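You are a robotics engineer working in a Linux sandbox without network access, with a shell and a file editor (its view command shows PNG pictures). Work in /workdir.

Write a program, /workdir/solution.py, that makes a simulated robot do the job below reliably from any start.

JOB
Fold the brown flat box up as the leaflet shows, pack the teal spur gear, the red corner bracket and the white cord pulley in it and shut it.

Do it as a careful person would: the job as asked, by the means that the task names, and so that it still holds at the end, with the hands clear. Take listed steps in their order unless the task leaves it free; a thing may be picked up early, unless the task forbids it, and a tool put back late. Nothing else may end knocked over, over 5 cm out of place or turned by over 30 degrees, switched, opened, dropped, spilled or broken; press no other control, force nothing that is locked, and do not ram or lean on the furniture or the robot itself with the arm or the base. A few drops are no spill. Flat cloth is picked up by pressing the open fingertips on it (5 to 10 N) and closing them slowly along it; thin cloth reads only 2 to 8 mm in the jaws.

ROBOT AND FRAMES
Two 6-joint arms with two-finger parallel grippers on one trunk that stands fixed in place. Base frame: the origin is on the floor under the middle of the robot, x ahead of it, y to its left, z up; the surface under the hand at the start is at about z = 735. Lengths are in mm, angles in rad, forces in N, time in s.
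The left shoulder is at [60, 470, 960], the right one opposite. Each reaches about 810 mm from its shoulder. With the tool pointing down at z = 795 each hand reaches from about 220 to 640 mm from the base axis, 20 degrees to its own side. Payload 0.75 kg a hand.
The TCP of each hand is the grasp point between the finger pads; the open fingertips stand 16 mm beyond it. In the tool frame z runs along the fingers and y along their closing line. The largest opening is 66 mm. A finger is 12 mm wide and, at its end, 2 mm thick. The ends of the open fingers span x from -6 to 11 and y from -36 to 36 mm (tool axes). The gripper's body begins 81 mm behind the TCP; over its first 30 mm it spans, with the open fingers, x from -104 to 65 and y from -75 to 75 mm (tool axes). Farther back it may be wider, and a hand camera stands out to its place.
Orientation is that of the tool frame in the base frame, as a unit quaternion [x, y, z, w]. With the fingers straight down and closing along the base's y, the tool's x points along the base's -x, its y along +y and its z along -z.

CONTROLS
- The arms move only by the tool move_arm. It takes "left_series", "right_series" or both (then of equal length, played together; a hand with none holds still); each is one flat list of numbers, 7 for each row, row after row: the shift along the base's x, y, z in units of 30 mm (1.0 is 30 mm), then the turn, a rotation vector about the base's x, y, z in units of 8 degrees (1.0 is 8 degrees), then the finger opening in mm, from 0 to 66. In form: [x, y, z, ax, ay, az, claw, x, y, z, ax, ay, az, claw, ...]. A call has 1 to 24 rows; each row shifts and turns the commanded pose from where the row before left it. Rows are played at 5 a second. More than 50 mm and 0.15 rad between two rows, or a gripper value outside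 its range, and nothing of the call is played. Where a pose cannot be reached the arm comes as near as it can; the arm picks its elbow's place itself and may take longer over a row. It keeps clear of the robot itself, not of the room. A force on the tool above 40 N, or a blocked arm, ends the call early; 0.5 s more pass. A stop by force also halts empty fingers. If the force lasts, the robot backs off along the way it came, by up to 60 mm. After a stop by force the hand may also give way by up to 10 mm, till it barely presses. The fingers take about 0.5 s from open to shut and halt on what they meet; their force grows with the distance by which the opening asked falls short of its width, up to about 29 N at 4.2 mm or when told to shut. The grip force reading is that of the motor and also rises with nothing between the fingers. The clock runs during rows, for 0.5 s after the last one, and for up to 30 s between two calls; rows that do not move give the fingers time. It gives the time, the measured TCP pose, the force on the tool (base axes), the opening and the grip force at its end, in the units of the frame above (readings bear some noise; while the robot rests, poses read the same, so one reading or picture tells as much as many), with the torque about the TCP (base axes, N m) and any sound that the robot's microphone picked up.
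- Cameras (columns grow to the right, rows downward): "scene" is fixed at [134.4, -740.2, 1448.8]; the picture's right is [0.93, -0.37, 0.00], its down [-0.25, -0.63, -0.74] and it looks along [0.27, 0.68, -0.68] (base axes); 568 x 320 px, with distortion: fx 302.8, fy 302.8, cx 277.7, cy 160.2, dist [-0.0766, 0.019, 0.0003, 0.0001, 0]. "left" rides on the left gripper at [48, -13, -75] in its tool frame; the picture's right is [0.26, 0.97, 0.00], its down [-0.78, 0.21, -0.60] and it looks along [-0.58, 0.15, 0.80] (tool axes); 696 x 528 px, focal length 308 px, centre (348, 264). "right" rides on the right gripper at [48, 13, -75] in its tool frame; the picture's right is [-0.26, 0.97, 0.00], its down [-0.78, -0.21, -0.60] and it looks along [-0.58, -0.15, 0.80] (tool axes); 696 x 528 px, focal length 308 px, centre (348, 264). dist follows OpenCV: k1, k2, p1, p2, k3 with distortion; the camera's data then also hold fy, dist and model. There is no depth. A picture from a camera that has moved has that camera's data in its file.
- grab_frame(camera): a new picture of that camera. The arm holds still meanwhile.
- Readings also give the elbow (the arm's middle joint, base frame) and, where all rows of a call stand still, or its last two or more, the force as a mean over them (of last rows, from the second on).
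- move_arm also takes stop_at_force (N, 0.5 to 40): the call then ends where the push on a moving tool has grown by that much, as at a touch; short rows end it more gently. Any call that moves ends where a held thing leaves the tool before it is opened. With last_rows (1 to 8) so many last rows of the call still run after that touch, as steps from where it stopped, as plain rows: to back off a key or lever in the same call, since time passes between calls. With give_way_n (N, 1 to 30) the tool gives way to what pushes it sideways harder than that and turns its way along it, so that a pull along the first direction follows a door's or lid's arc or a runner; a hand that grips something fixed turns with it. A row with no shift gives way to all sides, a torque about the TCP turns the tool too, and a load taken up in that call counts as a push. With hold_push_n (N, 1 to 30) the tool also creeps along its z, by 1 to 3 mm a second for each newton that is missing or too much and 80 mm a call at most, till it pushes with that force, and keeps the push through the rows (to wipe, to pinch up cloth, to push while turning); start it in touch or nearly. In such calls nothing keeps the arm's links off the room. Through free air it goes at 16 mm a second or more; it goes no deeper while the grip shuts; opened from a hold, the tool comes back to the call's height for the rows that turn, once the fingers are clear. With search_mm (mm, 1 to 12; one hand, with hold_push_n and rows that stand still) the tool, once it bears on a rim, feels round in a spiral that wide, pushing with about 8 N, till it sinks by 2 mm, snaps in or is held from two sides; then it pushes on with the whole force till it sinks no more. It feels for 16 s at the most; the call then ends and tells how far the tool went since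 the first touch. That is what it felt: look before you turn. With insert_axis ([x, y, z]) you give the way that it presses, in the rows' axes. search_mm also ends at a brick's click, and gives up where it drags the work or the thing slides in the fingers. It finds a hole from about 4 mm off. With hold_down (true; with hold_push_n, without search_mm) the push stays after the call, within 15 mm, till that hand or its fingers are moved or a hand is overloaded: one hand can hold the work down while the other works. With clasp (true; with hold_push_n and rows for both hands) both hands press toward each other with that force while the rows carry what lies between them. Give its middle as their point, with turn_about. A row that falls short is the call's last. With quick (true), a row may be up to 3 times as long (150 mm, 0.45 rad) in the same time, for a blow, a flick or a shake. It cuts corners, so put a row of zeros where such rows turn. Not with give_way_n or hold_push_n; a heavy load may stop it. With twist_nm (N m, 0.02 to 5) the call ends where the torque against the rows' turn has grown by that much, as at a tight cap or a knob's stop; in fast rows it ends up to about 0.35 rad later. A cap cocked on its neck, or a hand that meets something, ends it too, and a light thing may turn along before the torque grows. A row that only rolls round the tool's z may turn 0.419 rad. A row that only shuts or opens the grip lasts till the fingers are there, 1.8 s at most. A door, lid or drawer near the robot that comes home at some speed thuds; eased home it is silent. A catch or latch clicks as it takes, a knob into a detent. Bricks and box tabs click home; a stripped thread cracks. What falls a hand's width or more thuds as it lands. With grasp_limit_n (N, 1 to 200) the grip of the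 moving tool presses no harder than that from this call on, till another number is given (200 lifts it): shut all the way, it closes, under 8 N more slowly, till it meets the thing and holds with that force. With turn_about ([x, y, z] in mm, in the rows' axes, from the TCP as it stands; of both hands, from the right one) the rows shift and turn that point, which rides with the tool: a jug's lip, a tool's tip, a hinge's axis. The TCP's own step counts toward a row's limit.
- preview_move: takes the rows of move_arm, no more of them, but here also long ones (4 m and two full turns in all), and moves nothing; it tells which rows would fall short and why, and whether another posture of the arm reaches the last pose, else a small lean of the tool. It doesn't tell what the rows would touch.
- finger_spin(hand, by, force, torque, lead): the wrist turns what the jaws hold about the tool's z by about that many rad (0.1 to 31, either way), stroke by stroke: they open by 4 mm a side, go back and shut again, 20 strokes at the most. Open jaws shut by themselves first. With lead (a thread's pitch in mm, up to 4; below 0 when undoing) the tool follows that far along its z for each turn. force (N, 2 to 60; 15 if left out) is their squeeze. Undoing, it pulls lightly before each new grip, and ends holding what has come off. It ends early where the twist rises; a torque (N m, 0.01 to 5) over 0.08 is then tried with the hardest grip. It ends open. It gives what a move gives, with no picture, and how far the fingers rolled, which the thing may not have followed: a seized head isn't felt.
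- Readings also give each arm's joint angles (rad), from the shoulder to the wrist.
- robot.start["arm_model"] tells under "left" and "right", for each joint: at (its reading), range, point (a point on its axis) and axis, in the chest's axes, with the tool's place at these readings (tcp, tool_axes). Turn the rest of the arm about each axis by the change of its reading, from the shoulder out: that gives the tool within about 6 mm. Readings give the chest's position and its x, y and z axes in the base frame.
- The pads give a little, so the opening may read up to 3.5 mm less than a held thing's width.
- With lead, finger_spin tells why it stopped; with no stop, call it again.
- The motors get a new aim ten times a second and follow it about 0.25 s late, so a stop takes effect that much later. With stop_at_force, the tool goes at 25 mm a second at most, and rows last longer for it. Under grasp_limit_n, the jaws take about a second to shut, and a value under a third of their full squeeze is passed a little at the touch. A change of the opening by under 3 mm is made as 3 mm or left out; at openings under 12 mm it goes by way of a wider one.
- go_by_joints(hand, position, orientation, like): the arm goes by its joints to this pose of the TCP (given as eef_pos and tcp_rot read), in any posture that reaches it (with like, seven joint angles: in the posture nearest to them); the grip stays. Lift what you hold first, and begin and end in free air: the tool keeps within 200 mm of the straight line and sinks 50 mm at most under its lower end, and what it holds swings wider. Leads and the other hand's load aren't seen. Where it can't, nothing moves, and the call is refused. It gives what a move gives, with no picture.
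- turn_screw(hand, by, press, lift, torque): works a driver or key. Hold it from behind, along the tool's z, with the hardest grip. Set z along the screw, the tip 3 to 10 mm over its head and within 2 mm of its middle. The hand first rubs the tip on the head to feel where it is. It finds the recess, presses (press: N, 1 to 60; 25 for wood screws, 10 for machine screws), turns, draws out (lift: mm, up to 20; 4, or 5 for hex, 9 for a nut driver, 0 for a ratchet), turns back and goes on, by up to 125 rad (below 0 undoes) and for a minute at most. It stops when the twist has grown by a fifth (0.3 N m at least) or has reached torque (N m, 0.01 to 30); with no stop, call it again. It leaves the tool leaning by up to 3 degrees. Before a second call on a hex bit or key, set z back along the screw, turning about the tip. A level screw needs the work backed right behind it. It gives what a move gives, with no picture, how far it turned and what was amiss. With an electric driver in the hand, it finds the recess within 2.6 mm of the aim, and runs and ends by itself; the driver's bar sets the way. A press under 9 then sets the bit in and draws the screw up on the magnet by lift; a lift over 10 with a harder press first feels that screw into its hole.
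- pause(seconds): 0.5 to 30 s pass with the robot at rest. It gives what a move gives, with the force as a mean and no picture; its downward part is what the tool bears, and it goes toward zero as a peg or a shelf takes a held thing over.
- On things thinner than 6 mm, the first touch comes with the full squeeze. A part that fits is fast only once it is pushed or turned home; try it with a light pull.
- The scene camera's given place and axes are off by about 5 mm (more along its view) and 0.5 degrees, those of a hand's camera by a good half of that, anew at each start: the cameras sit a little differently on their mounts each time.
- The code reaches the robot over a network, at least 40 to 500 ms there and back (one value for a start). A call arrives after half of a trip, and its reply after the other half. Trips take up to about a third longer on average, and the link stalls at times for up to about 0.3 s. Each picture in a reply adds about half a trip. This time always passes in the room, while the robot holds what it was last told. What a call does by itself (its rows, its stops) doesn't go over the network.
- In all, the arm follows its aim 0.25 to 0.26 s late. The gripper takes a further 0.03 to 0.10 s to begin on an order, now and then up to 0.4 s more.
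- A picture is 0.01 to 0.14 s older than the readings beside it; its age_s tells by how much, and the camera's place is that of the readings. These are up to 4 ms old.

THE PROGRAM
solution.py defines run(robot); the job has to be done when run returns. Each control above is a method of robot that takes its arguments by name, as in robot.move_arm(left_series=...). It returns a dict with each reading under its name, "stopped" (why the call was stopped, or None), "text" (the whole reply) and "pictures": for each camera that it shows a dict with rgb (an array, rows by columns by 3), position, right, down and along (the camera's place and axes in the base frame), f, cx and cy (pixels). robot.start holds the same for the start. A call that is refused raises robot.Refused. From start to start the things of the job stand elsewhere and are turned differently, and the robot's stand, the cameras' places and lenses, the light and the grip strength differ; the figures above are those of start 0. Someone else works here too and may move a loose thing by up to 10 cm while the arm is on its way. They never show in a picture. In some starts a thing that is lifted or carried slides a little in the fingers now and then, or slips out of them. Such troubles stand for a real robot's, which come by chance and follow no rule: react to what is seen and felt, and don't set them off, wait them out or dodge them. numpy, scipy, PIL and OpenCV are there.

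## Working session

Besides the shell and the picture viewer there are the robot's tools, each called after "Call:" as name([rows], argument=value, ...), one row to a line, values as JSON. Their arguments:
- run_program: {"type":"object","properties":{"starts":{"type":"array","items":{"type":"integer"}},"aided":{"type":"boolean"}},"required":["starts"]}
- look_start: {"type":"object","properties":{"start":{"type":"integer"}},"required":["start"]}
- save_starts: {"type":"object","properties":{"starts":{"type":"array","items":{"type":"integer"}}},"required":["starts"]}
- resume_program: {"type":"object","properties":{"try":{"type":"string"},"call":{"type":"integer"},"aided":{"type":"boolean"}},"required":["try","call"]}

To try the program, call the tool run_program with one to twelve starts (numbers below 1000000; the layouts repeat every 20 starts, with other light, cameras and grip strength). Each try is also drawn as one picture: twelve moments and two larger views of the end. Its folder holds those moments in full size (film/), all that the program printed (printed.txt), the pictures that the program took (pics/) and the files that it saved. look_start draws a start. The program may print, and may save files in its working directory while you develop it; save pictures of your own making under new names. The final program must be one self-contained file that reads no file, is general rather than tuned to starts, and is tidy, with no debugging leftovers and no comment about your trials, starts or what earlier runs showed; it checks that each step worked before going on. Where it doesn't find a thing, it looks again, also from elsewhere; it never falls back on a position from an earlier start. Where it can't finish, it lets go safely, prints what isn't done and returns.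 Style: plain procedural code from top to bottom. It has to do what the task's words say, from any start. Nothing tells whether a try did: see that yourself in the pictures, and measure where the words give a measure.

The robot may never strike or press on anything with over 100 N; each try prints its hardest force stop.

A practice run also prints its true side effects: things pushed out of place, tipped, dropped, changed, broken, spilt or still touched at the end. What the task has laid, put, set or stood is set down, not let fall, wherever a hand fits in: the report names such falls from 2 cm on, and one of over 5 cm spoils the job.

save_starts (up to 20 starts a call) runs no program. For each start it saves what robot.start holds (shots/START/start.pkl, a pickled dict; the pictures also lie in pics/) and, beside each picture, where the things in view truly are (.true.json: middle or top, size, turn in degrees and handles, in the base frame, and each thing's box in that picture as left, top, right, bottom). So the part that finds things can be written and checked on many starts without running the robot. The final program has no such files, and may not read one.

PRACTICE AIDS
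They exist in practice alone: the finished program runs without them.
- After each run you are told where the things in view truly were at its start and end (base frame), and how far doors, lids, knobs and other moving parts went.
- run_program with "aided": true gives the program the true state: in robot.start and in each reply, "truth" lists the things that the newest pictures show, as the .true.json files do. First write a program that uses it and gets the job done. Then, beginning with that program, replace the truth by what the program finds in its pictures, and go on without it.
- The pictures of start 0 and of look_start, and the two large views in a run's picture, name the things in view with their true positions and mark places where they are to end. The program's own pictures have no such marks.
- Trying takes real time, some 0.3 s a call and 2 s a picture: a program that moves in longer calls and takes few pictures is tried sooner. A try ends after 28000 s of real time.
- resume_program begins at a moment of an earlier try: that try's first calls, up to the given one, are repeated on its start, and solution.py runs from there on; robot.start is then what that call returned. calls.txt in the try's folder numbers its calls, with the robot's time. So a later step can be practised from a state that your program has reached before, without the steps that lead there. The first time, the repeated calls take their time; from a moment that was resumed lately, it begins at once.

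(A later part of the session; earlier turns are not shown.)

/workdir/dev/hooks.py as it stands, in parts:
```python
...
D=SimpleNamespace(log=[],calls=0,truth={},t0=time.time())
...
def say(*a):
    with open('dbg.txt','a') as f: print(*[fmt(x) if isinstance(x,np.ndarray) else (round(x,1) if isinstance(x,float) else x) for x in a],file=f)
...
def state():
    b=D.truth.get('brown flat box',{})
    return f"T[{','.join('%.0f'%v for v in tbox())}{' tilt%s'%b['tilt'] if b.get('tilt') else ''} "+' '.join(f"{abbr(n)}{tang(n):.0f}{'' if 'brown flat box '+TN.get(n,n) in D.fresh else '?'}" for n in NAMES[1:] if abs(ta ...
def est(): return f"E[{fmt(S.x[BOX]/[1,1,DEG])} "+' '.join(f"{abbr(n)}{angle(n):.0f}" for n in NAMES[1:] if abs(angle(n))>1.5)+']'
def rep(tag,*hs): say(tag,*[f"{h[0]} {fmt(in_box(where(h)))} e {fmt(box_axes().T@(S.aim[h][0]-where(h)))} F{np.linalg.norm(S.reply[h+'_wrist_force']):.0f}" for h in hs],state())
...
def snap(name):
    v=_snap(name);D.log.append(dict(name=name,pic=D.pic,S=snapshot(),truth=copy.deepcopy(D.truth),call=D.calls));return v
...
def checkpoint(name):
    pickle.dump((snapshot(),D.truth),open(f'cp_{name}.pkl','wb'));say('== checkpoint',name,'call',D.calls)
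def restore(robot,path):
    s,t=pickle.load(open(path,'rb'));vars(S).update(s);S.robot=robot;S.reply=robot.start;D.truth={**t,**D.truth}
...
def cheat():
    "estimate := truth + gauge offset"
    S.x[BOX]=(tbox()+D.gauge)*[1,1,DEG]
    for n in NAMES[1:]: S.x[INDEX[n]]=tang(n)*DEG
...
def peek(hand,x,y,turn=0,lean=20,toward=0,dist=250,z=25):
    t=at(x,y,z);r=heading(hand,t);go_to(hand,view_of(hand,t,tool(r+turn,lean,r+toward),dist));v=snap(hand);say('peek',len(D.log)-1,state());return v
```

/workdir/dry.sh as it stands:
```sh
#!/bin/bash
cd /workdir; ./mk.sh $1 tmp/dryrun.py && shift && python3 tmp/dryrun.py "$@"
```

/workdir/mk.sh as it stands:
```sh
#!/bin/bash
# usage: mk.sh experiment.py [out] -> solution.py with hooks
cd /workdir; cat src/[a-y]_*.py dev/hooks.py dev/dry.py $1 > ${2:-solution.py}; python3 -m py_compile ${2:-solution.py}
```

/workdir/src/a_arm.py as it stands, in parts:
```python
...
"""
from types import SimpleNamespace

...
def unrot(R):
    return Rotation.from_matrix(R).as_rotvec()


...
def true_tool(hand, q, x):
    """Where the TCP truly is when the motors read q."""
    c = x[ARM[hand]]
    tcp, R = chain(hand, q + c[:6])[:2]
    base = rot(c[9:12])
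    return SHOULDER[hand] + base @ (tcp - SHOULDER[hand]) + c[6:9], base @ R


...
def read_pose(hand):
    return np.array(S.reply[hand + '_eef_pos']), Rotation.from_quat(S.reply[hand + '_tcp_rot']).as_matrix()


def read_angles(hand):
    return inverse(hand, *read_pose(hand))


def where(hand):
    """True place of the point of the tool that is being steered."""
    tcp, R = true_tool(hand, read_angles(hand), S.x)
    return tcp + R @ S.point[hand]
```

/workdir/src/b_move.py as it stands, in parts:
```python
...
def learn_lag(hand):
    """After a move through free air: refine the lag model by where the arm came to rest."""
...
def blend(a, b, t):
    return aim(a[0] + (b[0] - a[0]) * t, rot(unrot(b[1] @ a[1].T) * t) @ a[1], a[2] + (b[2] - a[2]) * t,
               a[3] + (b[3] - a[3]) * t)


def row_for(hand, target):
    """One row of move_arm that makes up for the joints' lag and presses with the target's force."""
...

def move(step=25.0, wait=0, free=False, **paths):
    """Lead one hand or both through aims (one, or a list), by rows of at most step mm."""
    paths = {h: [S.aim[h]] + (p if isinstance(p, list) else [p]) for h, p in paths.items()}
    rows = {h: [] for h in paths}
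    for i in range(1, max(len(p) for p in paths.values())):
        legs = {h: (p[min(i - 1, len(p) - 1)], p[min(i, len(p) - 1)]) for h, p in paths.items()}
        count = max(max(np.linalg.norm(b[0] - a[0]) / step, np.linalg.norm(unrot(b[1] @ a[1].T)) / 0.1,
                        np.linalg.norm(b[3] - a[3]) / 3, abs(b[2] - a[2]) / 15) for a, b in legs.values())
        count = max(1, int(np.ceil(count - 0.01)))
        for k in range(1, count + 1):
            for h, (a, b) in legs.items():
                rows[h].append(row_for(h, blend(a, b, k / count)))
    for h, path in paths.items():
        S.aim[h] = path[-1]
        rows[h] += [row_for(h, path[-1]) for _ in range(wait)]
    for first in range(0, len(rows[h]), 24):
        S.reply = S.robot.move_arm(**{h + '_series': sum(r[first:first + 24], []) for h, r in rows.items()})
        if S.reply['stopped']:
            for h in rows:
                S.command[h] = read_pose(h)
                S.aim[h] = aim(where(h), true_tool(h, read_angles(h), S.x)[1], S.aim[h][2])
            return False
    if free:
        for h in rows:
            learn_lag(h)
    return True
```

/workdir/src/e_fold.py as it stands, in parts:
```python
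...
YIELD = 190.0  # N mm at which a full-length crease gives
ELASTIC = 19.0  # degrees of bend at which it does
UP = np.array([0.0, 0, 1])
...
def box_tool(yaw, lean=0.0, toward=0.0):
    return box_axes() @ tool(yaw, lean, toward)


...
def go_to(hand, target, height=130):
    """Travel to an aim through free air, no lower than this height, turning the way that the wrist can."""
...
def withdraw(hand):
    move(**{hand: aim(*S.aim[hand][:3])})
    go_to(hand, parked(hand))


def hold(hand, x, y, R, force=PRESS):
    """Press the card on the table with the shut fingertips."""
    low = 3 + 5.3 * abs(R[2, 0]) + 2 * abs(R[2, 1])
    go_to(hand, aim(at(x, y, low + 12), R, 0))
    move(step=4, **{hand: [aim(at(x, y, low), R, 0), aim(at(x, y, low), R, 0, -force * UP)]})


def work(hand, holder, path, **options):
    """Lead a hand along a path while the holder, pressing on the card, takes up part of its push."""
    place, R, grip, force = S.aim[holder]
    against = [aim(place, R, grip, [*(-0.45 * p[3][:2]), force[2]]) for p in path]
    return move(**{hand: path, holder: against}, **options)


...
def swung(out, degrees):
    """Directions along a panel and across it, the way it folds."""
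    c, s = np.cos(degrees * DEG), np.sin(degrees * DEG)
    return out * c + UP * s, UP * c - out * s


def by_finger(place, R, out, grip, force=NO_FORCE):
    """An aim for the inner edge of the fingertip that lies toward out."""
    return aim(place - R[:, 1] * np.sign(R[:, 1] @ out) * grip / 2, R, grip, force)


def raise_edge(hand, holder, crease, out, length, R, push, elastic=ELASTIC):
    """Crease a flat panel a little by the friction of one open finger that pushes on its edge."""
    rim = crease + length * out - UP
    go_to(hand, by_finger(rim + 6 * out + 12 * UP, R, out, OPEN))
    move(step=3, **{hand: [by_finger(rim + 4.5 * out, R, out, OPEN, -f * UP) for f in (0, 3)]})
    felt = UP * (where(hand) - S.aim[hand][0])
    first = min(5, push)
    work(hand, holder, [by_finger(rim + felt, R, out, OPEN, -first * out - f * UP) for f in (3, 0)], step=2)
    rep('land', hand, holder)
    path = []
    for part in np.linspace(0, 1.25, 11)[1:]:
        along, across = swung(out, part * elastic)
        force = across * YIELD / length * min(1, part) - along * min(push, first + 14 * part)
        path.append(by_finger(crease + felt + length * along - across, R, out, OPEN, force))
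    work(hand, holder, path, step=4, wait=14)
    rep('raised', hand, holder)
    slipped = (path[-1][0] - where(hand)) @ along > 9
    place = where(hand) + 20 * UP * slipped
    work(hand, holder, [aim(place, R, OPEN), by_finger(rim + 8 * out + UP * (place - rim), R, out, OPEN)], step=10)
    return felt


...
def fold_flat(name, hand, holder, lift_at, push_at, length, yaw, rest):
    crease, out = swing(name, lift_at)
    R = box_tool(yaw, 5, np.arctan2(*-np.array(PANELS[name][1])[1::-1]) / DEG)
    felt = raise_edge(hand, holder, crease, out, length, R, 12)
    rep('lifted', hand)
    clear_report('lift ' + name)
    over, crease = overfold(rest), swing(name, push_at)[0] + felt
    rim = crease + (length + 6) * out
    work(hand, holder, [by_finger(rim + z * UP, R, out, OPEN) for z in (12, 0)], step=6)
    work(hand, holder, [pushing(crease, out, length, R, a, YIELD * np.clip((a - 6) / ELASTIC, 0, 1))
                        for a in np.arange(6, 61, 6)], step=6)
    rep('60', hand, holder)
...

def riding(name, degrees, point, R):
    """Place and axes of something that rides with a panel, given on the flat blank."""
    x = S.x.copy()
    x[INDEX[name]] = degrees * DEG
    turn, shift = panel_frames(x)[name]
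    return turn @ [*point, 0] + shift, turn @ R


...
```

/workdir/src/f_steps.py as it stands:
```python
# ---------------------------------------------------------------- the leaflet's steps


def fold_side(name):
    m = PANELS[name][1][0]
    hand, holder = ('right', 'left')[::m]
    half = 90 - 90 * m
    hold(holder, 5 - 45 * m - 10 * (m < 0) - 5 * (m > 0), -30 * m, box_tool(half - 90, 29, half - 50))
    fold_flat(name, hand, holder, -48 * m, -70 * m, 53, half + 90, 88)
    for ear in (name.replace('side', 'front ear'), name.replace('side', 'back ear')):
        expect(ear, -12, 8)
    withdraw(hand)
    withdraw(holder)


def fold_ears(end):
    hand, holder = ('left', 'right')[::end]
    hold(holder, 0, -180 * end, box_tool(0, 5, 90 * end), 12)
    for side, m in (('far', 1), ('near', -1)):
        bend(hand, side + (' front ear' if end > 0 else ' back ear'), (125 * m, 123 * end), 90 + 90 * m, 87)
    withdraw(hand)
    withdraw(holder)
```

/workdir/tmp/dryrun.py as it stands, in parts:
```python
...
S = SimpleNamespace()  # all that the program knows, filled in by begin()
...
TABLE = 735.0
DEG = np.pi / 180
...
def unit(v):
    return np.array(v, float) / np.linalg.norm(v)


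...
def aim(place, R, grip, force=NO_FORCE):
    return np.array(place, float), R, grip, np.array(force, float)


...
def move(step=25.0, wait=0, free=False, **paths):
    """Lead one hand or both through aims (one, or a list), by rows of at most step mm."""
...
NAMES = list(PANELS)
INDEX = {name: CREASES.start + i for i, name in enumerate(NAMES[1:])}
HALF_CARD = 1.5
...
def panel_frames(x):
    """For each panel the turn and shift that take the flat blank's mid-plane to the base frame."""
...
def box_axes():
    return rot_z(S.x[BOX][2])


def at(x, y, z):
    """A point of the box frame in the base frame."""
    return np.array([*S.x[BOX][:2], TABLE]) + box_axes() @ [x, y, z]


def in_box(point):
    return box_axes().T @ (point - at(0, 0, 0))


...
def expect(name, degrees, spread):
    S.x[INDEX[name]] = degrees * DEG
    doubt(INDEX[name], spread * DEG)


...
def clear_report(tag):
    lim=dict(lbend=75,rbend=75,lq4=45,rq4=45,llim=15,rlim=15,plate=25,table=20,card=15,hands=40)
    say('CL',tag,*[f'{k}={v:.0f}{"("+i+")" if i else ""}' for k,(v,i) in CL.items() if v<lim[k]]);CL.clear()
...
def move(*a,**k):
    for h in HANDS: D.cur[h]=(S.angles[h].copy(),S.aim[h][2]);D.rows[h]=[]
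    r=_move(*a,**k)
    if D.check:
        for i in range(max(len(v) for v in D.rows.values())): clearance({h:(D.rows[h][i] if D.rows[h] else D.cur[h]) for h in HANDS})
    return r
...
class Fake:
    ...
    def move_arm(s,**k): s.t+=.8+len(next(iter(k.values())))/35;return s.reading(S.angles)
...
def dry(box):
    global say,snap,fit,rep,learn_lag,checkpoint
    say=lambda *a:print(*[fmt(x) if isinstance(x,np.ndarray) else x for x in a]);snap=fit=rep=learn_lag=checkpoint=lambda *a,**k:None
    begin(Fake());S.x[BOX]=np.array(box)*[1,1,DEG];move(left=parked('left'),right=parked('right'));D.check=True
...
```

View /workdir/tmp/s.png

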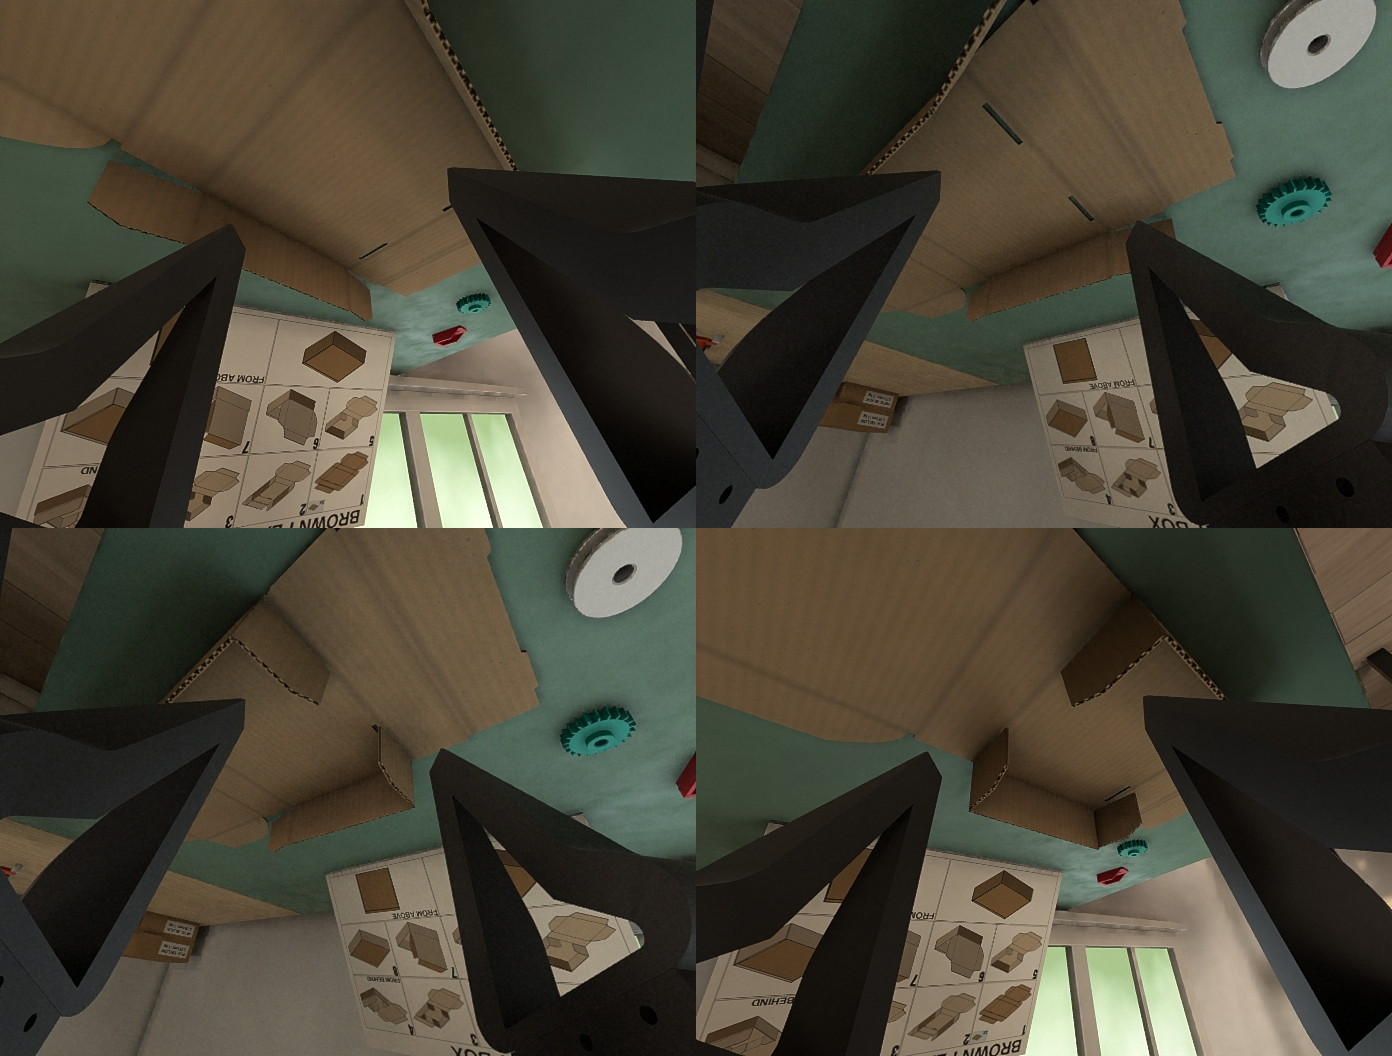

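```bash
cd /workdir; python3 - <<'E'
p='src/e_fold.py';s=open(p).read()
s=s.replace("def raise_edge(hand, holder, crease, out, length, R, push, elastic=ELASTIC):","def raise_edge(hand, holder, crease, out, length, R, push, until, elastic=ELASTIC):")
s=s.replace("""    for part in np.linspace(0, 1.25, 11)[1:]:
        along, across = swung(out, part * elastic)
        force = across * YIELD / length * min(1, part) - along * min(push, first + 14 * part)
""","""    for degrees in np.linspace(0, until, 11)[1:]:
        along, across = swung(out, degrees)
        part = min(1, degrees / elastic)
        force = across * YIELD / length * part - along * min(push, first + 14 * part)
""")
s=s.replace("raise_edge(hand, holder, crease, out, length, R, 12)","raise_edge(hand, holder, crease, out, length, R, 12, 24)")
s=s.replace('''def riding(name, degrees, point, R):
    """Place and axes of something that rides with a panel, given on the flat blank."""
    x = S.x.copy()
    x[INDEX[name]] = degrees * DEG
    turn, shift = panel_frames(x)[name]
    return turn @ [*point, 0] + shift, turn @ R
''','''def frame_with(name, angles):
    """A panel's turn and shift if some creases had these angles."""
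    x = S.x.copy()
    for crease, degrees in angles.items():
        x[INDEX[crease]] = degrees * DEG
    return panel_frames(x)[name]


def riding(name, degrees, point, R):
    """Place and axes of something that rides with a panel, given on the flat blank."""
    turn, shift = frame_with(name, {name: degrees})
    return turn @ [*point, 0] + shift, turn @ R
''')
open(p,'w').write(s)
p='src/f_steps.py';s=open(p).read()
s+='''

def rolling(wall, roll, felt):
    """The left hand's aim with the front wall and the inner wall folded so far: the finger that is
    nearer to the box pushes the inner wall, the other one backs the front wall."""
    out, top = box_axes()[:, 1], min(90, 0.55 * roll)
    turn, shift = frame_with('inner wall', {'front wall': wall, 'wall top': top, 'inner wall': roll - top})
    along, across = turn[:, 1], turn[:, 2]
    edge = turn @ [0, 197.5, -HALF_CARD] + shift + felt
    lean = np.interp(roll, (80, 110), (24, 0))
    if wall + roll < 90:
        place = edge - 14 * UP
        place[2] = max(place[2], TABLE + 1 + felt[2])
    else:
        place = edge - 14 * along
    place += np.interp(roll, (60, 120), (2, 0)) * out
    if wall < 90:
        way = unit(0.18 * UP - out)
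        lever = np.cross(edge - at(0, 86.5 if wall else 143, HALF_CARD), way) @ box_axes()[:, 0]
        force = way * YIELD * min(1, roll / 38) / lever
    else:
        force = across * YIELD / 36 - out * np.interp(roll, (70, 180), (0, 6.5))
    span = (88 - in_box(place)[1]) / np.cos(lean * DEG)
    grip = np.interp(roll, (45, 60, 80, 100), (0, 62, 62, span)) if roll < 100 else span
    return by_finger(place, box_tool(0, lean, -90), -out, grip, force)


def roll_front_wall():
    hold('right', 0, -35, box_tool(0, 30, 90))
    felt = raise_edge('left', 'right', at(0, 143, HALF_CARD), box_axes()[:, 1], 54.5, box_tool(0, 5, -90), 12, 35, 38)
    rep('lifted', 'left')
    R = box_tool(0, 24, -90)
    go_to('left', aim(at(0, 206, 12) + felt, R, 0), 40)
    move(step=4, left=aim(at(0, 206, 1) + felt, R, 0))
    for part in ([(0, r) for r in range(10, 46, 5)], [(w, 45) for w in range(5, 46, 5)], [(w, 45) for w in range(50, 91, 5)], [(90, r) for r in range(50, 81, 5)], [(90, r) for r in range(85, 111, 5)], [(90, r) for r in range(115, 146, 5)], [(90, r) for r in range(150, 181, 5)]):
        work('left', 'right', [rolling(w, r, felt) for w, r in part], step=6)
        rep((part[-1], S.reply['left_opening']), 'left', 'right')
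    place, R = S.aim['left'][:2]
    work('left', 'right', [aim(place, R, 0)], wait=10)
    rep(('squeezed', S.reply['left_opening']), 'left', 'right')
    move(wait=3, left=aim(place, R, 30))
    rep('open', 'left', 'right')
    for name in ('front wall', 'wall top', 'inner wall'):
        expect(name, 90, 2)
    clear_report('front wall')
    withdraw('left')
    withdraw('right')
'''
open(p,'w').write(s)
E
cat > dev/d3.py <<'E'
dry((352,-15,0))
for n in NAMES:
    if 'side' in n or 'ear' in n.split()[-1]: expect(n,87,1)
for w,r in [(0,10),(0,25),(0,45),(20,45),(44,45),(50,45),(85,45),(90,45),(90,60),(90,80),(90,95),(90,110),(90,140),(90,180)]:
    a=rolling(w,r,np.zeros(3));y=a[1][:,1];say(w,r,in_box(a[0]-y*a[2]/2),in_box(a[0]+y*a[2]/2),round(a[2]),a[3])
roll_front_wall();clear_report('end');print(S.reply['time_s'])
E
./dry.sh dev/d3.py
```

```text
0 10 0.0,199.0,1.0 0.0,199.0,1.0 0 0.0,-2.8,0.5
0 25 0.0,195.1,9.4 0.0,195.1,9.4 0 0.0,-4.0,0.7
0 45 0.0,185.0,25.5 0.0,185.0,25.5 0 0.0,-4.2,0.8
20 45 0.0,166.1,56.2 0.0,166.1,56.2 0 0.0,-2.3,0.4
44 45 0.0,131.5,81.8 0.0,131.5,81.8 0 0.0,-1.9,0.3
50 45 0.0,122.6,85.9 0.0,122.6,85.9 0 0.0,-1.8,0.3
85 45 0.0,68.0,90.2 0.0,68.0,90.2 0 0.0,-2.0,0.4
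90 45 0.0,60.4,88.1 0.0,60.4,88.1 0 0.0,-3.7,-3.7
90 60 0.0,53.3,80.1 0.0,109.9,54.9 62 0.0,-2.6,-4.6
90 80 0.0,46.7,67.4 0.0,103.3,42.1 62 0.0,-1.5,-5.2
90 95 0.0,44.7,56.9 0.0,92.3,46.8 49 0.0,-1.0,-5.3
90 110 0.0,45.4,46.6 0.0,88.0,46.6 43 0.0,-0.6,-5.0
90 140 0.0,54.7,28.5 0.0,88.0,28.5 33 0.0,-0.1,-3.4
90 180 0.0,78.0,17.3 0.0,88.0,17.3 10 0.0,-1.2,-0.0
CL front wall hands=14(lrail/rail)
CL end hands=26(rrail/rail)
66.39999999999999
```

```bash
cd /workdir; sed -i "s/hold('right', 0, -35, box_tool(0, 30, 90))/hold('right', 0, -42, box_tool(0, 30, 90))/" src/f_steps.py; cat > dev/x7.py <<'E'
def main(robot):
    restore(robot,'/workdir/runs/027_start12/cp_ears.pkl');D.check=True
    roll_front_wall();snap('scene');say(est(),state());peek('left',0,60);withdraw('left');cheat()
    checkpoint('wall')
E
./mk.sh dev/x7.py
```

```text
(no output)
```

Call:
resume_program(try="runs/027_start12", call=185, aided=true)

```text
start 12: the program ran to its end; ended at 467 s after 27 calls; force stops 0; side effects: none; picture: runs/028_start12/film.png
truly, at the start (base frame, mm): brown flat box middle [406.0, -68.0, 736.0], turned 167.0 degrees; teal spur gear middle [505.0, 209.0, 743.0], turned -57.0 degrees; brown flat box inside top [405.0, -69.0, 738.0], turned 167.0 degrees; red corner bracket middle [608.0, 279.0, 743.0], turned 165.0 degrees; white cord pulley middle [377.0, 234.0, 743.0], turned 77.0 degrees; brown flat box right side middle [291.0, -41.0, 736.0], turned to 0.0 degrees (shut 90.0, open 0.0); brown flat box right front ear middle [316.0, 68.0, 736.0], turned to -0.0 degrees (shut 90.0, open 0.0); brown flat box front wall middle [431.0, 43.0, 736.0], turned to -0.0 degrees (shut 90.0, open 0.0); brown flat box right back ear middle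 [265.0, -151.0, 736.0], turned to 0.0 degrees (shut 90.0, open 0.0); brown flat box wall top middle [438.0, 72.0, 736.0], turned to -0.0 degrees (shut 90.0, open 0.0); brown flat box back wall middle [380.0, -178.0, 736.0], turned to -0.0 degrees (shut 90.0, open 0.0); brown flat box inner wall middle [444.0, 100.0, 736.0], turned to -0.0 degrees (shut 90.0, open 0.0); brown flat box left side middle [521.0, -94.0, 736.0], turned to 0.0 degrees (shut 90.0, open 0.0); brown flat box left front ear middle [546.0, 15.0, 736.0], turned to -0.0 degrees (shut 90.0, open 0.0); brown flat box left back ear middle [496.0, -204.0, 736.0], turned to 0.0 degrees (shut 90.0, open 0.0); brown flat box right lid wing middle [250.0, -263.0, 736.0], turned to 0.0 degrees (shut 90.0, open 0.0)
truly, at the end (base frame, mm): brown flat box middle [367.0, -10.0, 737.0], turned 177.0 degrees; teal spur gear middle [505.0, 209.0, 743.0], turned -57.0 degrees; brown flat box inside top [367.0, -12.0, 738.0], turned 177.0 degrees; red corner bracket middle [608.0, 279.0, 743.0], turned 165.0 degrees; white cord pulley middle [377.0, 234.0, 743.0], turned 77.0 degrees; brown flat box right lid wing middle [249.0, -230.0, 737.0], turned to 0.1 degrees (shut 90.0, open 0.0); brown flat box lid flap middle [352.0, -335.0, 737.0], turned to 0.0 degrees (shut 90.0, open 0.0); brown flat box lid middle [357.0, -231.0, 736.0], turned to 0.1 degrees (shut 90.0, open 0.0); brown flat box right back ear middle [299.0, -92.0, 765.0], turned to 87.0 degrees (shut 90.0, open 0.0); brown flat box wall top middle [372.0, 109.0, 781.0], turned to 46.2 degrees (shut 90.0, open 0.0); brown flat box inner wall middle [371.0, 87.0, 799.0], turned to 50.0 degrees (shut 90.0, open 0.0); brown flat box back wall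 middle [362.0, -123.0, 737.0], turned to -0.1 degrees (shut 90.0, open 0.0); brown flat box left lid wing middle [464.0, -239.0, 737.0], turned to 0.1 degrees (shut 90.0, open 0.0); brown flat box right front ear middle [307.0, 77.0, 765.0], turned to 87.3 degrees (shut 90.0, open 0.0); brown flat box front wall middle [371.0, 93.0, 757.0], turned to 51.1 degrees (shut 90.0, open 0.0); brown flat box left back ear middle [426.0, -98.0, 764.0], turned to 86.5 degrees (shut 90.0, open 0.0)
truly, parts that move: brown flat box right side turns from 90 (shut) to 0 (open) degrees: 0 at the start, 0 to 86.5 on the way, 86.5 at the end; brown flat box right front ear turns from 90 (shut) to 0 (open) degrees: -0 at the start, -0 to 87.3 on the way, 87.3 at the end; brown flat box front wall turns from 90 (shut) to 0 (open) degrees: -0 at the start, -1.6 to 90.6 on the way, 51.1 at the end; brown flat box right back ear turns from 90 (shut) to 0 (open) degrees: 0 at the start, -10.7 to 147.2 on the way, 87 at the end; brown flat box wall top turns from 90 (shut) to 0 (open) degrees: -0 at the start, -0.1 to 83.2 on the way, 46.2 at the end; brown flat box back wall turns from 90 (shut) to 0 (open) degrees: -0 at the start, -1.3 to 1.9 on the way, -0.1 at the end; brown flat box inner wall turns from 90 (shut) to 0 (open) degrees: -0 at the start, -0 to 92.2 on the way, 50 at the end; brown flat box left side turns from 90 (shut) to 0 (open) degrees: 0 at the start, 0 to 89.4 on the way, 87.8 at the end
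```

```bash
cd /workdir; cat $(ls -d runs/* | tail -1)/dbg.txt
```

```text
land l 1.3,166.0,3.6 e -1.3,-1.3,0.0 F14 r 1.9,-41.6,4.7 e -1.9,-0.4,-0.7 F31 T[362,-12,-2 FS86 NS85? FFE87 FBE87 NFE87? NBE87]
raised l 1.5,156.3,35.4 e -1.5,-1.0,-0.3 F15 r 2.1,-41.8,4.6 e -2.1,-0.2,-0.6 F33 T[362,-12,-2 FS86 NS85? FFE87 FBE87 NFE87? NBE87 WT17 IW19]
lifted l 0.5,170.1,38.4 e -0.5,2.5,-0.1 F11 T[362,-12,-2 FS86 NS85? FFE87 FBE87 NFE87? NBE87 WT3 IW4]
((0, 45), 0.0) l 2.6,190.7,27.2 e -2.6,-5.8,-1.5 F14 r 2.4,-41.8,4.7 e -2.4,-0.2,-0.7 F30 T[363,-12,-2 FS86 NS85? FFE87 FBE87 NFE87? NBE87 WT17 IW19]
((45, 45), 0.0) l 2.6,129.8,84.8 e -2.6,0.0,-2.0 F11 r 2.5,-41.7,4.7 e -2.5,-0.3,-0.7 F30 T[363,-12,-2 FS86 NS85? FFE87 FBE87 NFE87? NBE87 FW39 WT34 IW23]
((90, 45), 0.0) l -0.3,57.3,88.3 e 0.3,3.1,-0.0 F10 r 2.5,-41.6,4.7 e -2.5,-0.4,-0.7 F29 T[363,-12,-2 FS86 NS85? FFE91 FBE87 NFE87? NBE87 FW90 WT30 IW18]
((90, 80), 62.0) l -4.4,69.5,52.7 e 4.4,5.5,2.3 F8 r 2.6,-41.5,4.7 e -2.6,-0.5,-0.7 F31 T[363,-12,-2 FS86 NS85? FFE91 FBE87 NFE87? NBE87 FW88 WT60 IW24]
((90, 110), 42.8) l -2.5,67.8,43.4 e 2.5,-1.2,3.4 F16 r 2.7,-41.5,4.7 e -2.7,-0.5,-0.7 F34 T[363,-12,-2 FS87 NS85? FFE95 FBE87 NFE87? NBE87 FW91 WT74 IW39]
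  ! 15 stopped in row 7 (left hand): the held thing left the tool; the commanded pose is now the measured one stopped in row 7 (left hand): the held thing left the tool; the commanded pose is now the measured one
((90, 145), 29.8) l 0.5,74.9,26.0 e 0.0,0.0,0.0 F2 r 2.3,-40.7,5.0 e 0.0,0.0,0.0 F5 T[363,-12,-2 FS89 NS85? FFE92 FBE87 NFE87? NBE87 FW90 WT83 IW63]
((90, 180), 15.2) l 4.6,72.9,29.7 e -4.6,10.1,-12.2 F13 r 6.6,-36.6,6.9 e -4.3,-4.1,-1.9 F8 T[366,-21,-2 tilt2 FS89 NS85? FFE90 FBE87 NFE87? NBE87 FW89 WT79 IW89 BW2]
('squeezed', 14.4) l 5.8,74.6,29.8 e -5.8,8.4,-12.3 F12 r 6.9,-36.3,7.0 e -4.6,-4.4,-2.0 F7 T[366,-19,-2 tilt2 FS89 NS85? FFE90 FBE87 NFE87? NBE87 FW89 WT77 IW92 BW2]
open l 6.4,75.5,30.9 e -6.4,7.5,-13.4 F7 r 7.0,-36.1,7.1 e -4.7,-4.5,-2.1 F4 T[367,-14,-2 FS89 NS85? FFE89 FBE86 NFE87? NBE87 FW87 WT70 IW74]
CL front wall hands=20(lrail/rail)
E[365.4,-19.3,-2.0 FS86 NS85 FFE87 FBE87 NFE87 NBE87 FW90 WT90 IW90] T[367,-10,-3 FS88 NS85? FFE87 FBE86 NFE87? NBE87 FW51 WT46 IW50]
peek 1 T[367,-10,-3 FS88 NS86 FFE87? FBE86 NFE87 NBE87 FW51 WT46 IW50]
== checkpoint wall call 27
real 256 calls 27
```

```bash
cd /workdir; python3 - <<'E'
p='src/b_move.py';s=open(p).read()
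a=s.index('def move(')
s=s[:a]+'''def move(step=25.0, wait=0, free=False, carrying=False, **paths):
    """Lead one hand or both through aims (one, or a list), by rows of at most step mm.
    Gives False if a force, or the loss of a carried thing, ended the move."""
    paths = {h: [S.aim[h]] + (p if isinstance(p, list) else [p]) for h, p in paths.items()}
    todo = []
    for i in range(1, max(len(p) for p in paths.values())):
        legs = {h: (p[min(i - 1, len(p) - 1)], p[min(i, len(p) - 1)]) for h, p in paths.items()}
        count = max(max(np.linalg.norm(b[0] - a[0]) / step, np.linalg.norm(unrot(b[1] @ a[1].T)) / 0.1,
                        np.linalg.norm(b[3] - a[3]) / 3, abs(b[2] - a[2]) / 15) for a, b in legs.values())
        count = max(1, int(np.ceil(count - 0.01)))
        todo += [{h: blend(a, b, k / count) for h, (a, b) in legs.items()} for k in range(1, count + 1)]
    todo += todo[-1:] * wait
    while todo:
        rows, todo = todo[:24], todo[24:]
        S.reply = S.robot.move_arm(**{h + '_series': sum((row_for(h, r[h]) for r in rows), []) for h in paths})
        stopped = S.reply['stopped']
        if stopped:
            for h in paths:
                S.command[h] = read_pose(h)
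            done = int((re.findall(r'row (\\d+)', stopped) or [len(rows)])[0])
            if carrying or 'left the tool' not in stopped:
                for h in paths:
                    S.aim[h] = aim(where(h), true_tool(h, read_angles(h), S.x)[1], rows[done - 1][h][2])
                return False
            todo = rows[done - 1:done] * 2 + rows[done:] + todo
    for h, path in paths.items():
        S.aim[h] = path[-1]
        if free:
            learn_lag(h)
    return True
'''
open(p,'w').write(s)
p='src/a_arm.py';s=open(p).read()
s=s.replace("from types import","import re\nfrom types import")
open(p,'w').write(s)
p='src/f_steps.py';s=open(p).read()
s=s.replace("place = edge - 14 * along","place = edge - np.interp(roll, (90, 140), (14, 9)) * along")
s=s.replace("force = across * YIELD / 36 -","force = across * YIELD / 38 -")
open(p,'w').write(s)
E
grep -n SLOT dev/flatfit.py | head -3; ./dry.sh dev/d3.py | tail -4; ./mk.sh dev/x7.py
```

```text
5:SLOT=np.array([[31.9, 77.7], [32.1, 82.3], [68.6, 82.3], [68.8, 77.7]])
7:    half=HALF if half is None else half; slot=SLOT if slot is None else slot
90 180 0.0,78.0,12.3 0.0,88.0,12.3 10 0.0,-1.5,-0.0
CL front wall hands=18(lrail/rail)
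CL end hands=33(rrail/rail)
66.39999999999999
```

Call:
resume_program(try="runs/027_start12", call=185, aided=true)

```text
start 12: the program ran to its end; ended at 470 s after 28 calls; force stops 0; side effects: none; picture: runs/029_start12/film.png
truly, at the start (base frame, mm): brown flat box middle [406.0, -68.0, 736.0], turned 167.0 degrees; teal spur gear middle [505.0, 209.0, 743.0], turned -57.0 degrees; brown flat box inside top [405.0, -69.0, 738.0], turned 167.0 degrees; red corner bracket middle [608.0, 279.0, 743.0], turned 165.0 degrees; white cord pulley middle [377.0, 234.0, 743.0], turned 77.0 degrees; brown flat box right side middle [291.0, -41.0, 736.0], turned to 0.0 degrees (shut 90.0, open 0.0); brown flat box right front ear middle [316.0, 68.0, 736.0], turned to -0.0 degrees (shut 90.0, open 0.0); brown flat box front wall middle [431.0, 43.0, 736.0], turned to -0.0 degrees (shut 90.0, open 0.0); brown flat box right back ear middle [265.0, -151.0, 736.0], turned to 0.0 degrees (shut 90.0, open 0.0); brown flat box wall top middle [438.0, 72.0, 736.0], turned to -0.0 degrees (shut 90.0, open 0.0); brown flat box back wall middle [380.0, -178.0, 736.0], turned to -0.0 degrees (shut 90.0, open 0.0); brown flat box inner wall middle [444.0, 100.0, 736.0], turned to -0.0 degrees (shut 90.0, open 0.0); brown flat box left side middle [521.0, -94.0, 736.0], turned to 0.0 degrees (shut 90.0, open 0.0); brown flat box left front ear middle [546.0, 15.0, 736.0], turned to -0.0 degrees (shut 90.0, open 0.0); brown flat box left back ear middle [496.0, -204.0, 736.0], turned to 0.0 degrees (shut 90.0, open 0.0); brown flat box right lid wing middle [250.0, -263.0, 736.0], turned to 0.0 degrees (shut 90.0, open 0.0)
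truly, at the end (base frame, mm): brown flat box middle [365.0, -11.0, 737.0], turned 178.0 degrees; teal spur gear middle [505.0, 209.0, 743.0], turned -57.0 degrees; brown flat box inside top [365.0, -12.0, 738.0], turned 178.0 degrees; red corner bracket middle [608.0, 279.0, 743.0], turned 165.0 degrees; white cord pulley middle [377.0, 234.0, 743.0], turned 77.0 degrees; brown flat box right lid wing middle [250.0, -232.0, 737.0], turned to 0.1 degrees (shut 90.0, open 0.0); brown flat box lid flap middle [355.0, -335.0, 737.0], turned to 0.0 degrees (shut 90.0, open 0.0); brown flat box lid middle [358.0, -232.0, 736.0], turned to -0.0 degrees (shut 90.0, open 0.0); brown flat box right back ear middle [299.0, -93.0, 765.0], turned to 87.3 degrees (shut 90.0, open 0.0); brown flat box wall top middle [369.0, 108.0, 782.0], turned to 46.1 degrees (shut 90.0, open 0.0); brown flat box back wall middle [362.0, -124.0, 737.0], turned to -0.0 degrees (shut 90.0, open 0.0); brown flat box inner wall middle [369.0, 83.0, 793.0], turned to 63.5 degrees (shut 90.0, open 0.0); brown flat box left lid wing middle [465.0, -239.0, 737.0], turned to 0.1 degrees (shut 90.0, open 0.0); brown flat box right front ear middle [304.0, 76.0, 765.0], turned to 87.2 degrees (shut 90.0, open 0.0); brown flat box front wall middle [369.0, 93.0, 757.0], turned to 51.6 degrees (shut 90.0, open 0.0); brown flat box left back ear middle [426.0, -98.0, 764.0], turned to 86.8 degrees (shut 90.0, open 0.0)
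truly, parts that move: brown flat box right side turns from 90 (shut) to 0 (open) degrees: 0 at the start, 0 to 88.7 on the way, 86.4 at the end; brown flat box right front ear turns from 90 (shut) to 0 (open) degrees: -0 at the start, -0 to 95.6 on the way, 87.2 at the end; brown flat box front wall turns from 90 (shut) to 0 (open) degrees: -0 at the start, -0 to 90.6 on the way, 51.6 at the end; brown flat box right back ear turns from 90 (shut) to 0 (open) degrees: 0 at the start, 0 to 87.3 on the way, 87.3 at the end; brown flat box wall top turns from 90 (shut) to 0 (open) degrees: -0 at the start, -0.1 to 83.4 on the way, 46.1 at the end; brown flat box back wall turns from 90 (shut) to 0 (open) degrees: -0 at the start, -0.1 to -0 on the way, -0 at the end; brown flat box inner wall turns from 90 (shut) to 0 (open) degrees: -0 at the start, -0 to 109 on the way, 63.5 at the end; brown flat box left side turns from 90 (shut) to 0 (open) degrees: 0 at the start, 0 to 88.7 on the way, 87.8 at the end
```

```bash
cd /workdir; cat $(ls -d runs/* | tail -1)/dbg.txt
```

```text
land l 1.3,165.8,3.5 e -1.3,-1.1,0.1 F15 r 2.0,-41.7,4.8 e -2.0,-0.3,-0.8 F31 T[362,-12,-2 FS86 NS85 FFE87 FBE87 NFE87 NBE87]
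raised l 1.9,155.9,36.2 e -1.9,-0.5,-1.1 F15 r 2.2,-41.8,4.6 e -2.2,-0.2,-0.6 F33 T[362,-12,-2 FS86 NS85 FFE87 FBE87 NFE87 NBE87 WT17 IW20]
lifted l -0.2,170.0,39.4 e 0.2,2.6,-0.3 F10 T[362,-12,-2 FS86 NS85 FFE87 FBE87 NFE87 NBE87 WT4 IW5]
((0, 45), 0.0) l 2.1,190.5,26.7 e -2.1,-5.5,-1.0 F13 r 2.4,-41.6,4.9 e -2.4,-0.4,-0.9 F29 T[363,-12,-2 FS86 NS85 FFE87 FBE87 NFE87 NBE87 WT17 IW19]
((45, 45), 0.0) l 2.6,129.4,85.0 e -2.6,0.4,-2.2 F11 r 2.4,-41.4,4.9 e -2.4,-0.6,-0.9 F30 T[363,-12,-2 FS86 NS85 FFE87 FBE87 NFE87 NBE87 FW40 WT33 IW23]
((90, 45), 0.0) l -0.0,57.6,87.9 e 0.0,2.8,0.4 F10 r 2.5,-41.4,4.9 e -2.5,-0.6,-0.9 F29 T[363,-12,-2 FS86 NS85 FFE91 FBE87 NFE92 NBE87 FW90 WT29 IW19]
((90, 80), 62.8) l -3.6,69.6,54.0 e 3.6,5.4,1.0 F8 r 2.5,-41.3,4.9 e -2.5,-0.7,-0.9 F31 T[363,-12,-2 FS86 NS85 FFE91 FBE87 NFE93 NBE87 FW89 WT57 IW24]
((90, 110), 45.4) l -1.6,66.4,44.1 e 1.6,-0.6,2.0 F15 r 2.6,-41.2,4.9 e -2.6,-0.8,-0.9 F30 T[363,-12,-2 FS87 NS87 FFE95 FBE87 NFE96 NBE87 FW91 WT73 IW38]
  ! 15 stopped in row 7 (left hand): the held thing left the tool; the commanded pose is now the measured one stopped in row 7 (left hand): the held thing left the tool; the commanded pose is now the measured one
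((90, 145), 33.6) l 2.2,73.3,20.7 e -2.2,-2.2,1.5 F2 r 3.0,-40.5,4.6 e -3.0,-1.5,-0.6 F31 T[363,-12,-2 FS89 NS89 FFE91 FBE87 NFE91 NBE87 FW89 WT83 IW63]
((90, 180), 17.0) l 4.1,81.0,18.9 e -4.1,2.0,-6.3 F8 r 3.2,-40.5,4.5 e -3.2,-1.5,-0.5 F33 T[363,-12,-2 FS89 NS89 FFE90 FBE87 NFE90 NBE87 FW90 WT79 IW88]
('squeezed', 8.4) l 4.8,85.2,19.5 e -4.8,-2.2,-7.0 F6 r 3.6,-40.5,4.7 e -3.6,-1.5,-0.7 F32 T[364,-12,-2 FS88 NS88 FFE90 FBE87 NFE90 NBE87 FW90 WT71 IW109]
open l 6.5,82.5,21.2 e -6.5,0.5,-8.6 F4 r 3.7,-40.3,4.7 e -3.7,-1.7,-0.7 F32 T[364,-12,-2 FS88 NS88 FFE90 FBE87 NFE90 NBE87 FW90 WT70 IW109]
CL front wall hands=18(lrail/rail)
E[365.4,-19.3,-2.0 FS86 NS85 FFE87 FBE87 NFE87 NBE87 FW90 WT90 IW90] T[365,-11,-2 FS88? NS86? FFE87? FBE87 NFE87 NBE87 FW52 WT46 IW64]
peek 1 T[365,-11,-2 FS88 NS86 FFE87 FBE87? NFE87 NBE87 FW52 WT46 IW64]
== checkpoint wall call 28
real 67 calls 28
```

```bash
cd /workdir; python3 - <<'E'
p='src/f_steps.py';s=open(p).read()
s=s.replace("""    work('left', 'right', [aim(place, R, 0)], wait=10)
    rep(('squeezed', S.reply['left_opening']), 'left', 'right')
""","""    checkpoint('pre')
    work('left', 'right', [aim(place, R, 0)], wait=3)
    rep(('squeezed', S.reply['left_opening']), 'left', 'right')
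    for f in (6, 12, 18, 24):
        work('left', 'right', [aim(place, R, 0, -f * UP)], wait=6)
        rep(('down', f, S.reply['left_opening']), 'left', 'right')
""")
open(p,'w').write(s)
E
./mk.sh dev/x7.py
```

```text
(no output)
```

Call:
resume_program(try="runs/027_start12", call=185, aided=true)

```text
start 12: the program ran to its end; ended at 479 s after 32 calls; force stops 0; side effects: none; picture: runs/030_start12/film.png
truly, at the start (base frame, mm): brown flat box middle [406.0, -68.0, 736.0], turned 167.0 degrees; teal spur gear middle [505.0, 209.0, 743.0], turned -57.0 degrees; brown flat box inside top [405.0, -69.0, 738.0], turned 167.0 degrees; red corner bracket middle [608.0, 279.0, 743.0], turned 165.0 degrees; white cord pulley middle [377.0, 234.0, 743.0], turned 77.0 degrees; brown flat box right side middle [291.0, -41.0, 736.0], turned to 0.0 degrees (shut 90.0, open 0.0); brown flat box right front ear middle [316.0, 68.0, 736.0], turned to -0.0 degrees (shut 90.0, open 0.0); brown flat box front wall middle [431.0, 43.0, 736.0], turned to -0.0 degrees (shut 90.0, open 0.0); brown flat box right back ear middle [265.0, -151.0, 736.0], turned to 0.0 degrees (shut 90.0, open 0.0); brown flat box wall top middle [438.0, 72.0, 736.0], turned to -0.0 degrees (shut 90.0, open 0.0); brown flat box back wall middle [380.0, -178.0, 736.0], turned to -0.0 degrees (shut 90.0, open 0.0); brown flat box inner wall middle [444.0, 100.0, 736.0], turned to -0.0 degrees (shut 90.0, open 0.0); brown flat box left side middle [521.0, -94.0, 736.0], turned to 0.0 degrees (shut 90.0, open 0.0); brown flat box left front ear middle [546.0, 15.0, 736.0], turned to -0.0 degrees (shut 90.0, open 0.0); brown flat box left back ear middle [496.0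, -204.0, 736.0], turned to 0.0 degrees (shut 90.0, open 0.0); brown flat box right lid wing middle [250.0, -263.0, 736.0], turned to 0.0 degrees (shut 90.0, open 0.0)
truly, at the end (base frame, mm): brown flat box middle [366.0, -10.0, 737.0], turned 178.0 degrees; teal spur gear middle [505.0, 209.0, 743.0], turned -57.0 degrees; brown flat box inside top [366.0, -11.0, 738.0], turned 178.0 degrees; red corner bracket middle [608.0, 279.0, 743.0], turned 165.0 degrees; white cord pulley middle [377.0, 234.0, 743.0], turned 77.0 degrees; brown flat box right lid wing middle [251.0, -231.0, 737.0], turned to 0.1 degrees (shut 90.0, open 0.0); brown flat box lid flap middle [355.0, -334.0, 737.0], turned to 0.0 degrees (shut 90.0, open 0.0); brown flat box lid middle [358.0, -231.0, 736.0], turned to 0.0 degrees (shut 90.0, open 0.0); brown flat box right back ear middle [299.0, -92.0, 765.0], turned to 87.3 degrees (shut 90.0, open 0.0); brown flat box wall top middle [370.0, 109.0, 781.0], turned to 54.1 degrees (shut 90.0, open 0.0); brown flat box inner wall middle [369.0, 85.0, 796.0], turned to 47.8 degrees (shut 90.0, open 0.0); brown flat box back wall middle [362.0, -123.0, 736.0], turned to -0.0 degrees (shut 90.0, open 0.0); brown flat box left lid wing middle [466.0, -238.0, 737.0], turned to 0.1 degrees (shut 90.0, open 0.0); brown flat box right front ear middle [305.0, 77.0, 765.0], turned to 87.2 degrees (shut 90.0, open 0.0); brown flat box front wall middle [369.0, 94.0, 757.0], turned to 51.3 degrees (shut 90.0, open 0.0); brown flat box left back ear middle [426.0, -97.0, 764.0], turned to 86.8 degrees (shut 90.0, open 0.0)
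truly, parts that move: brown flat box right side turns from 90 (shut) to 0 (open) degrees: 0 at the start, 0 to 90.3 on the way, 86.4 at the end; brown flat box right front ear turns from 90 (shut) to 0 (open) degrees: -0 at the start, -0 to 95.7 on the way, 87.2 at the end; brown flat box front wall turns from 90 (shut) to 0 (open) degrees: -0 at the start, -0 to 90.6 on the way, 51.3 at the end; brown flat box right back ear turns from 90 (shut) to 0 (open) degrees: 0 at the start, 0 to 87.3 on the way, 87.3 at the end; brown flat box wall top turns from 90 (shut) to 0 (open) degrees: -0 at the start, -0.1 to 97.4 on the way, 54.1 at the end; brown flat box back wall turns from 90 (shut) to 0 (open) degrees: -0 at the start, -0.1 to -0 on the way, -0 at the end; brown flat box inner wall turns from 90 (shut) to 0 (open) degrees: -0 at the start, -0 to 83.8 on the way, 47.8 at the end; brown flat box left side turns from 90 (shut) to 0 (open) degrees: 0 at the start, 0 to 90.3 on the way, 87.8 at the end
```

```bash
cd /workdir; cat $(ls -d runs/* | tail -1)/dbg.txt | tail -16
```

```text
((90, 110), 45.2) l -1.9,66.6,43.6 e 1.9,-0.9,2.6 F14 r 2.7,-41.4,4.7 e -2.7,-0.6,-0.7 F29 T[363,-12,-2 FS88 NS88 FFE95 FBE87 NFE96 NBE87 FW91 WT76 IW35]
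  ! 15 stopped in row 7 (left hand): the held thing left the tool; the commanded pose is now the measured one stopped in row 7 (left hand): the held thing left the tool; the commanded pose is now the measured one
((90, 145), 33.2) l 1.1,72.7,21.8 e -1.1,-1.6,0.5 F9 r 2.7,-40.7,4.5 e -2.7,-1.3,-0.5 F33 T[363,-12,-2 FS90 NS90 FFE92 FBE87 NFE92 NBE87 FW90 WT97 IW46]
((90, 180), 20.6) l 3.7,79.6,19.5 e -3.7,3.4,-6.9 F11 r 3.2,-40.6,4.5 e -3.2,-1.4,-0.5 F35 T[364,-12,-2 FS90 NS90 FFE90 FBE87 NFE90 NBE87 FW89 WT93 IW68]
== checkpoint pre call 17
('squeezed', 19.2) l 3.6,80.6,19.7 e -3.6,2.4,-7.0 F9 r 3.5,-40.6,4.7 e -3.5,-1.4,-0.7 F31 T[364,-12,-2 FS90 NS90 FFE90 FBE87 NFE90 NBE87 FW89 WT88 IW75]
('down', 6, 18.6) l 3.9,81.0,19.8 e -3.9,2.0,-7.1 F1 r 3.8,-40.4,4.7 e -3.8,-1.6,-0.7 F32 T[364,-12,-2 FS90 NS90 FFE90 FBE87 NFE90 NBE87 FW89 WT86 IW78]
('down', 12, 18.4) l 4.0,81.1,19.9 e -4.0,1.9,-7.3 F6 r 3.9,-40.3,4.6 e -3.9,-1.7,-0.6 F32 T[364,-12,-2 FS90 NS90 FFE90 FBE87 NFE90 NBE87 FW89 WT86 IW79]
('down', 18, 18.0) l 4.0,81.5,20.0 e -4.0,1.5,-7.4 F13 r 4.0,-40.3,4.6 e -4.0,-1.7,-0.6 F32 T[364,-11,-2 FS90 NS90 FFE90 FBE87 NFE90 NBE87 FW89 WT84 IW81]
('down', 24, 17.2) l 4.1,82.0,19.9 e -4.1,1.0,-7.3 F17 r 4.1,-40.2,4.6 e -4.1,-1.8,-0.6 F32 T[364,-11,-2 FS90 NS90 FFE90 FBE87 NFE90 NBE87 FW89 WT82 IW84]
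open l 4.6,79.8,21.9 e -4.6,3.2,-9.3 F5 r 4.0,-40.1,4.7 e -4.0,-1.9,-0.7 F30 T[364,-11,-2 FS90 NS90 FFE90 FBE87 NFE90 NBE87 FW88 WT81 IW72]
CL front wall hands=18(lrail/rail)
E[365.4,-19.3,-2.0 FS86 NS85 FFE87 FBE87 NFE87 NBE87 FW90 WT90 IW90] T[366,-10,-2 FS88? NS86? FFE87? FBE87 NFE87 NBE87 FW51 WT54 IW48]
peek 1 T[366,-10,-2 FS88 NS86 FFE87 FBE87? NFE87 NBE87 FW51 WT54 IW48]
== checkpoint wall call 32
real 82 calls 32
```

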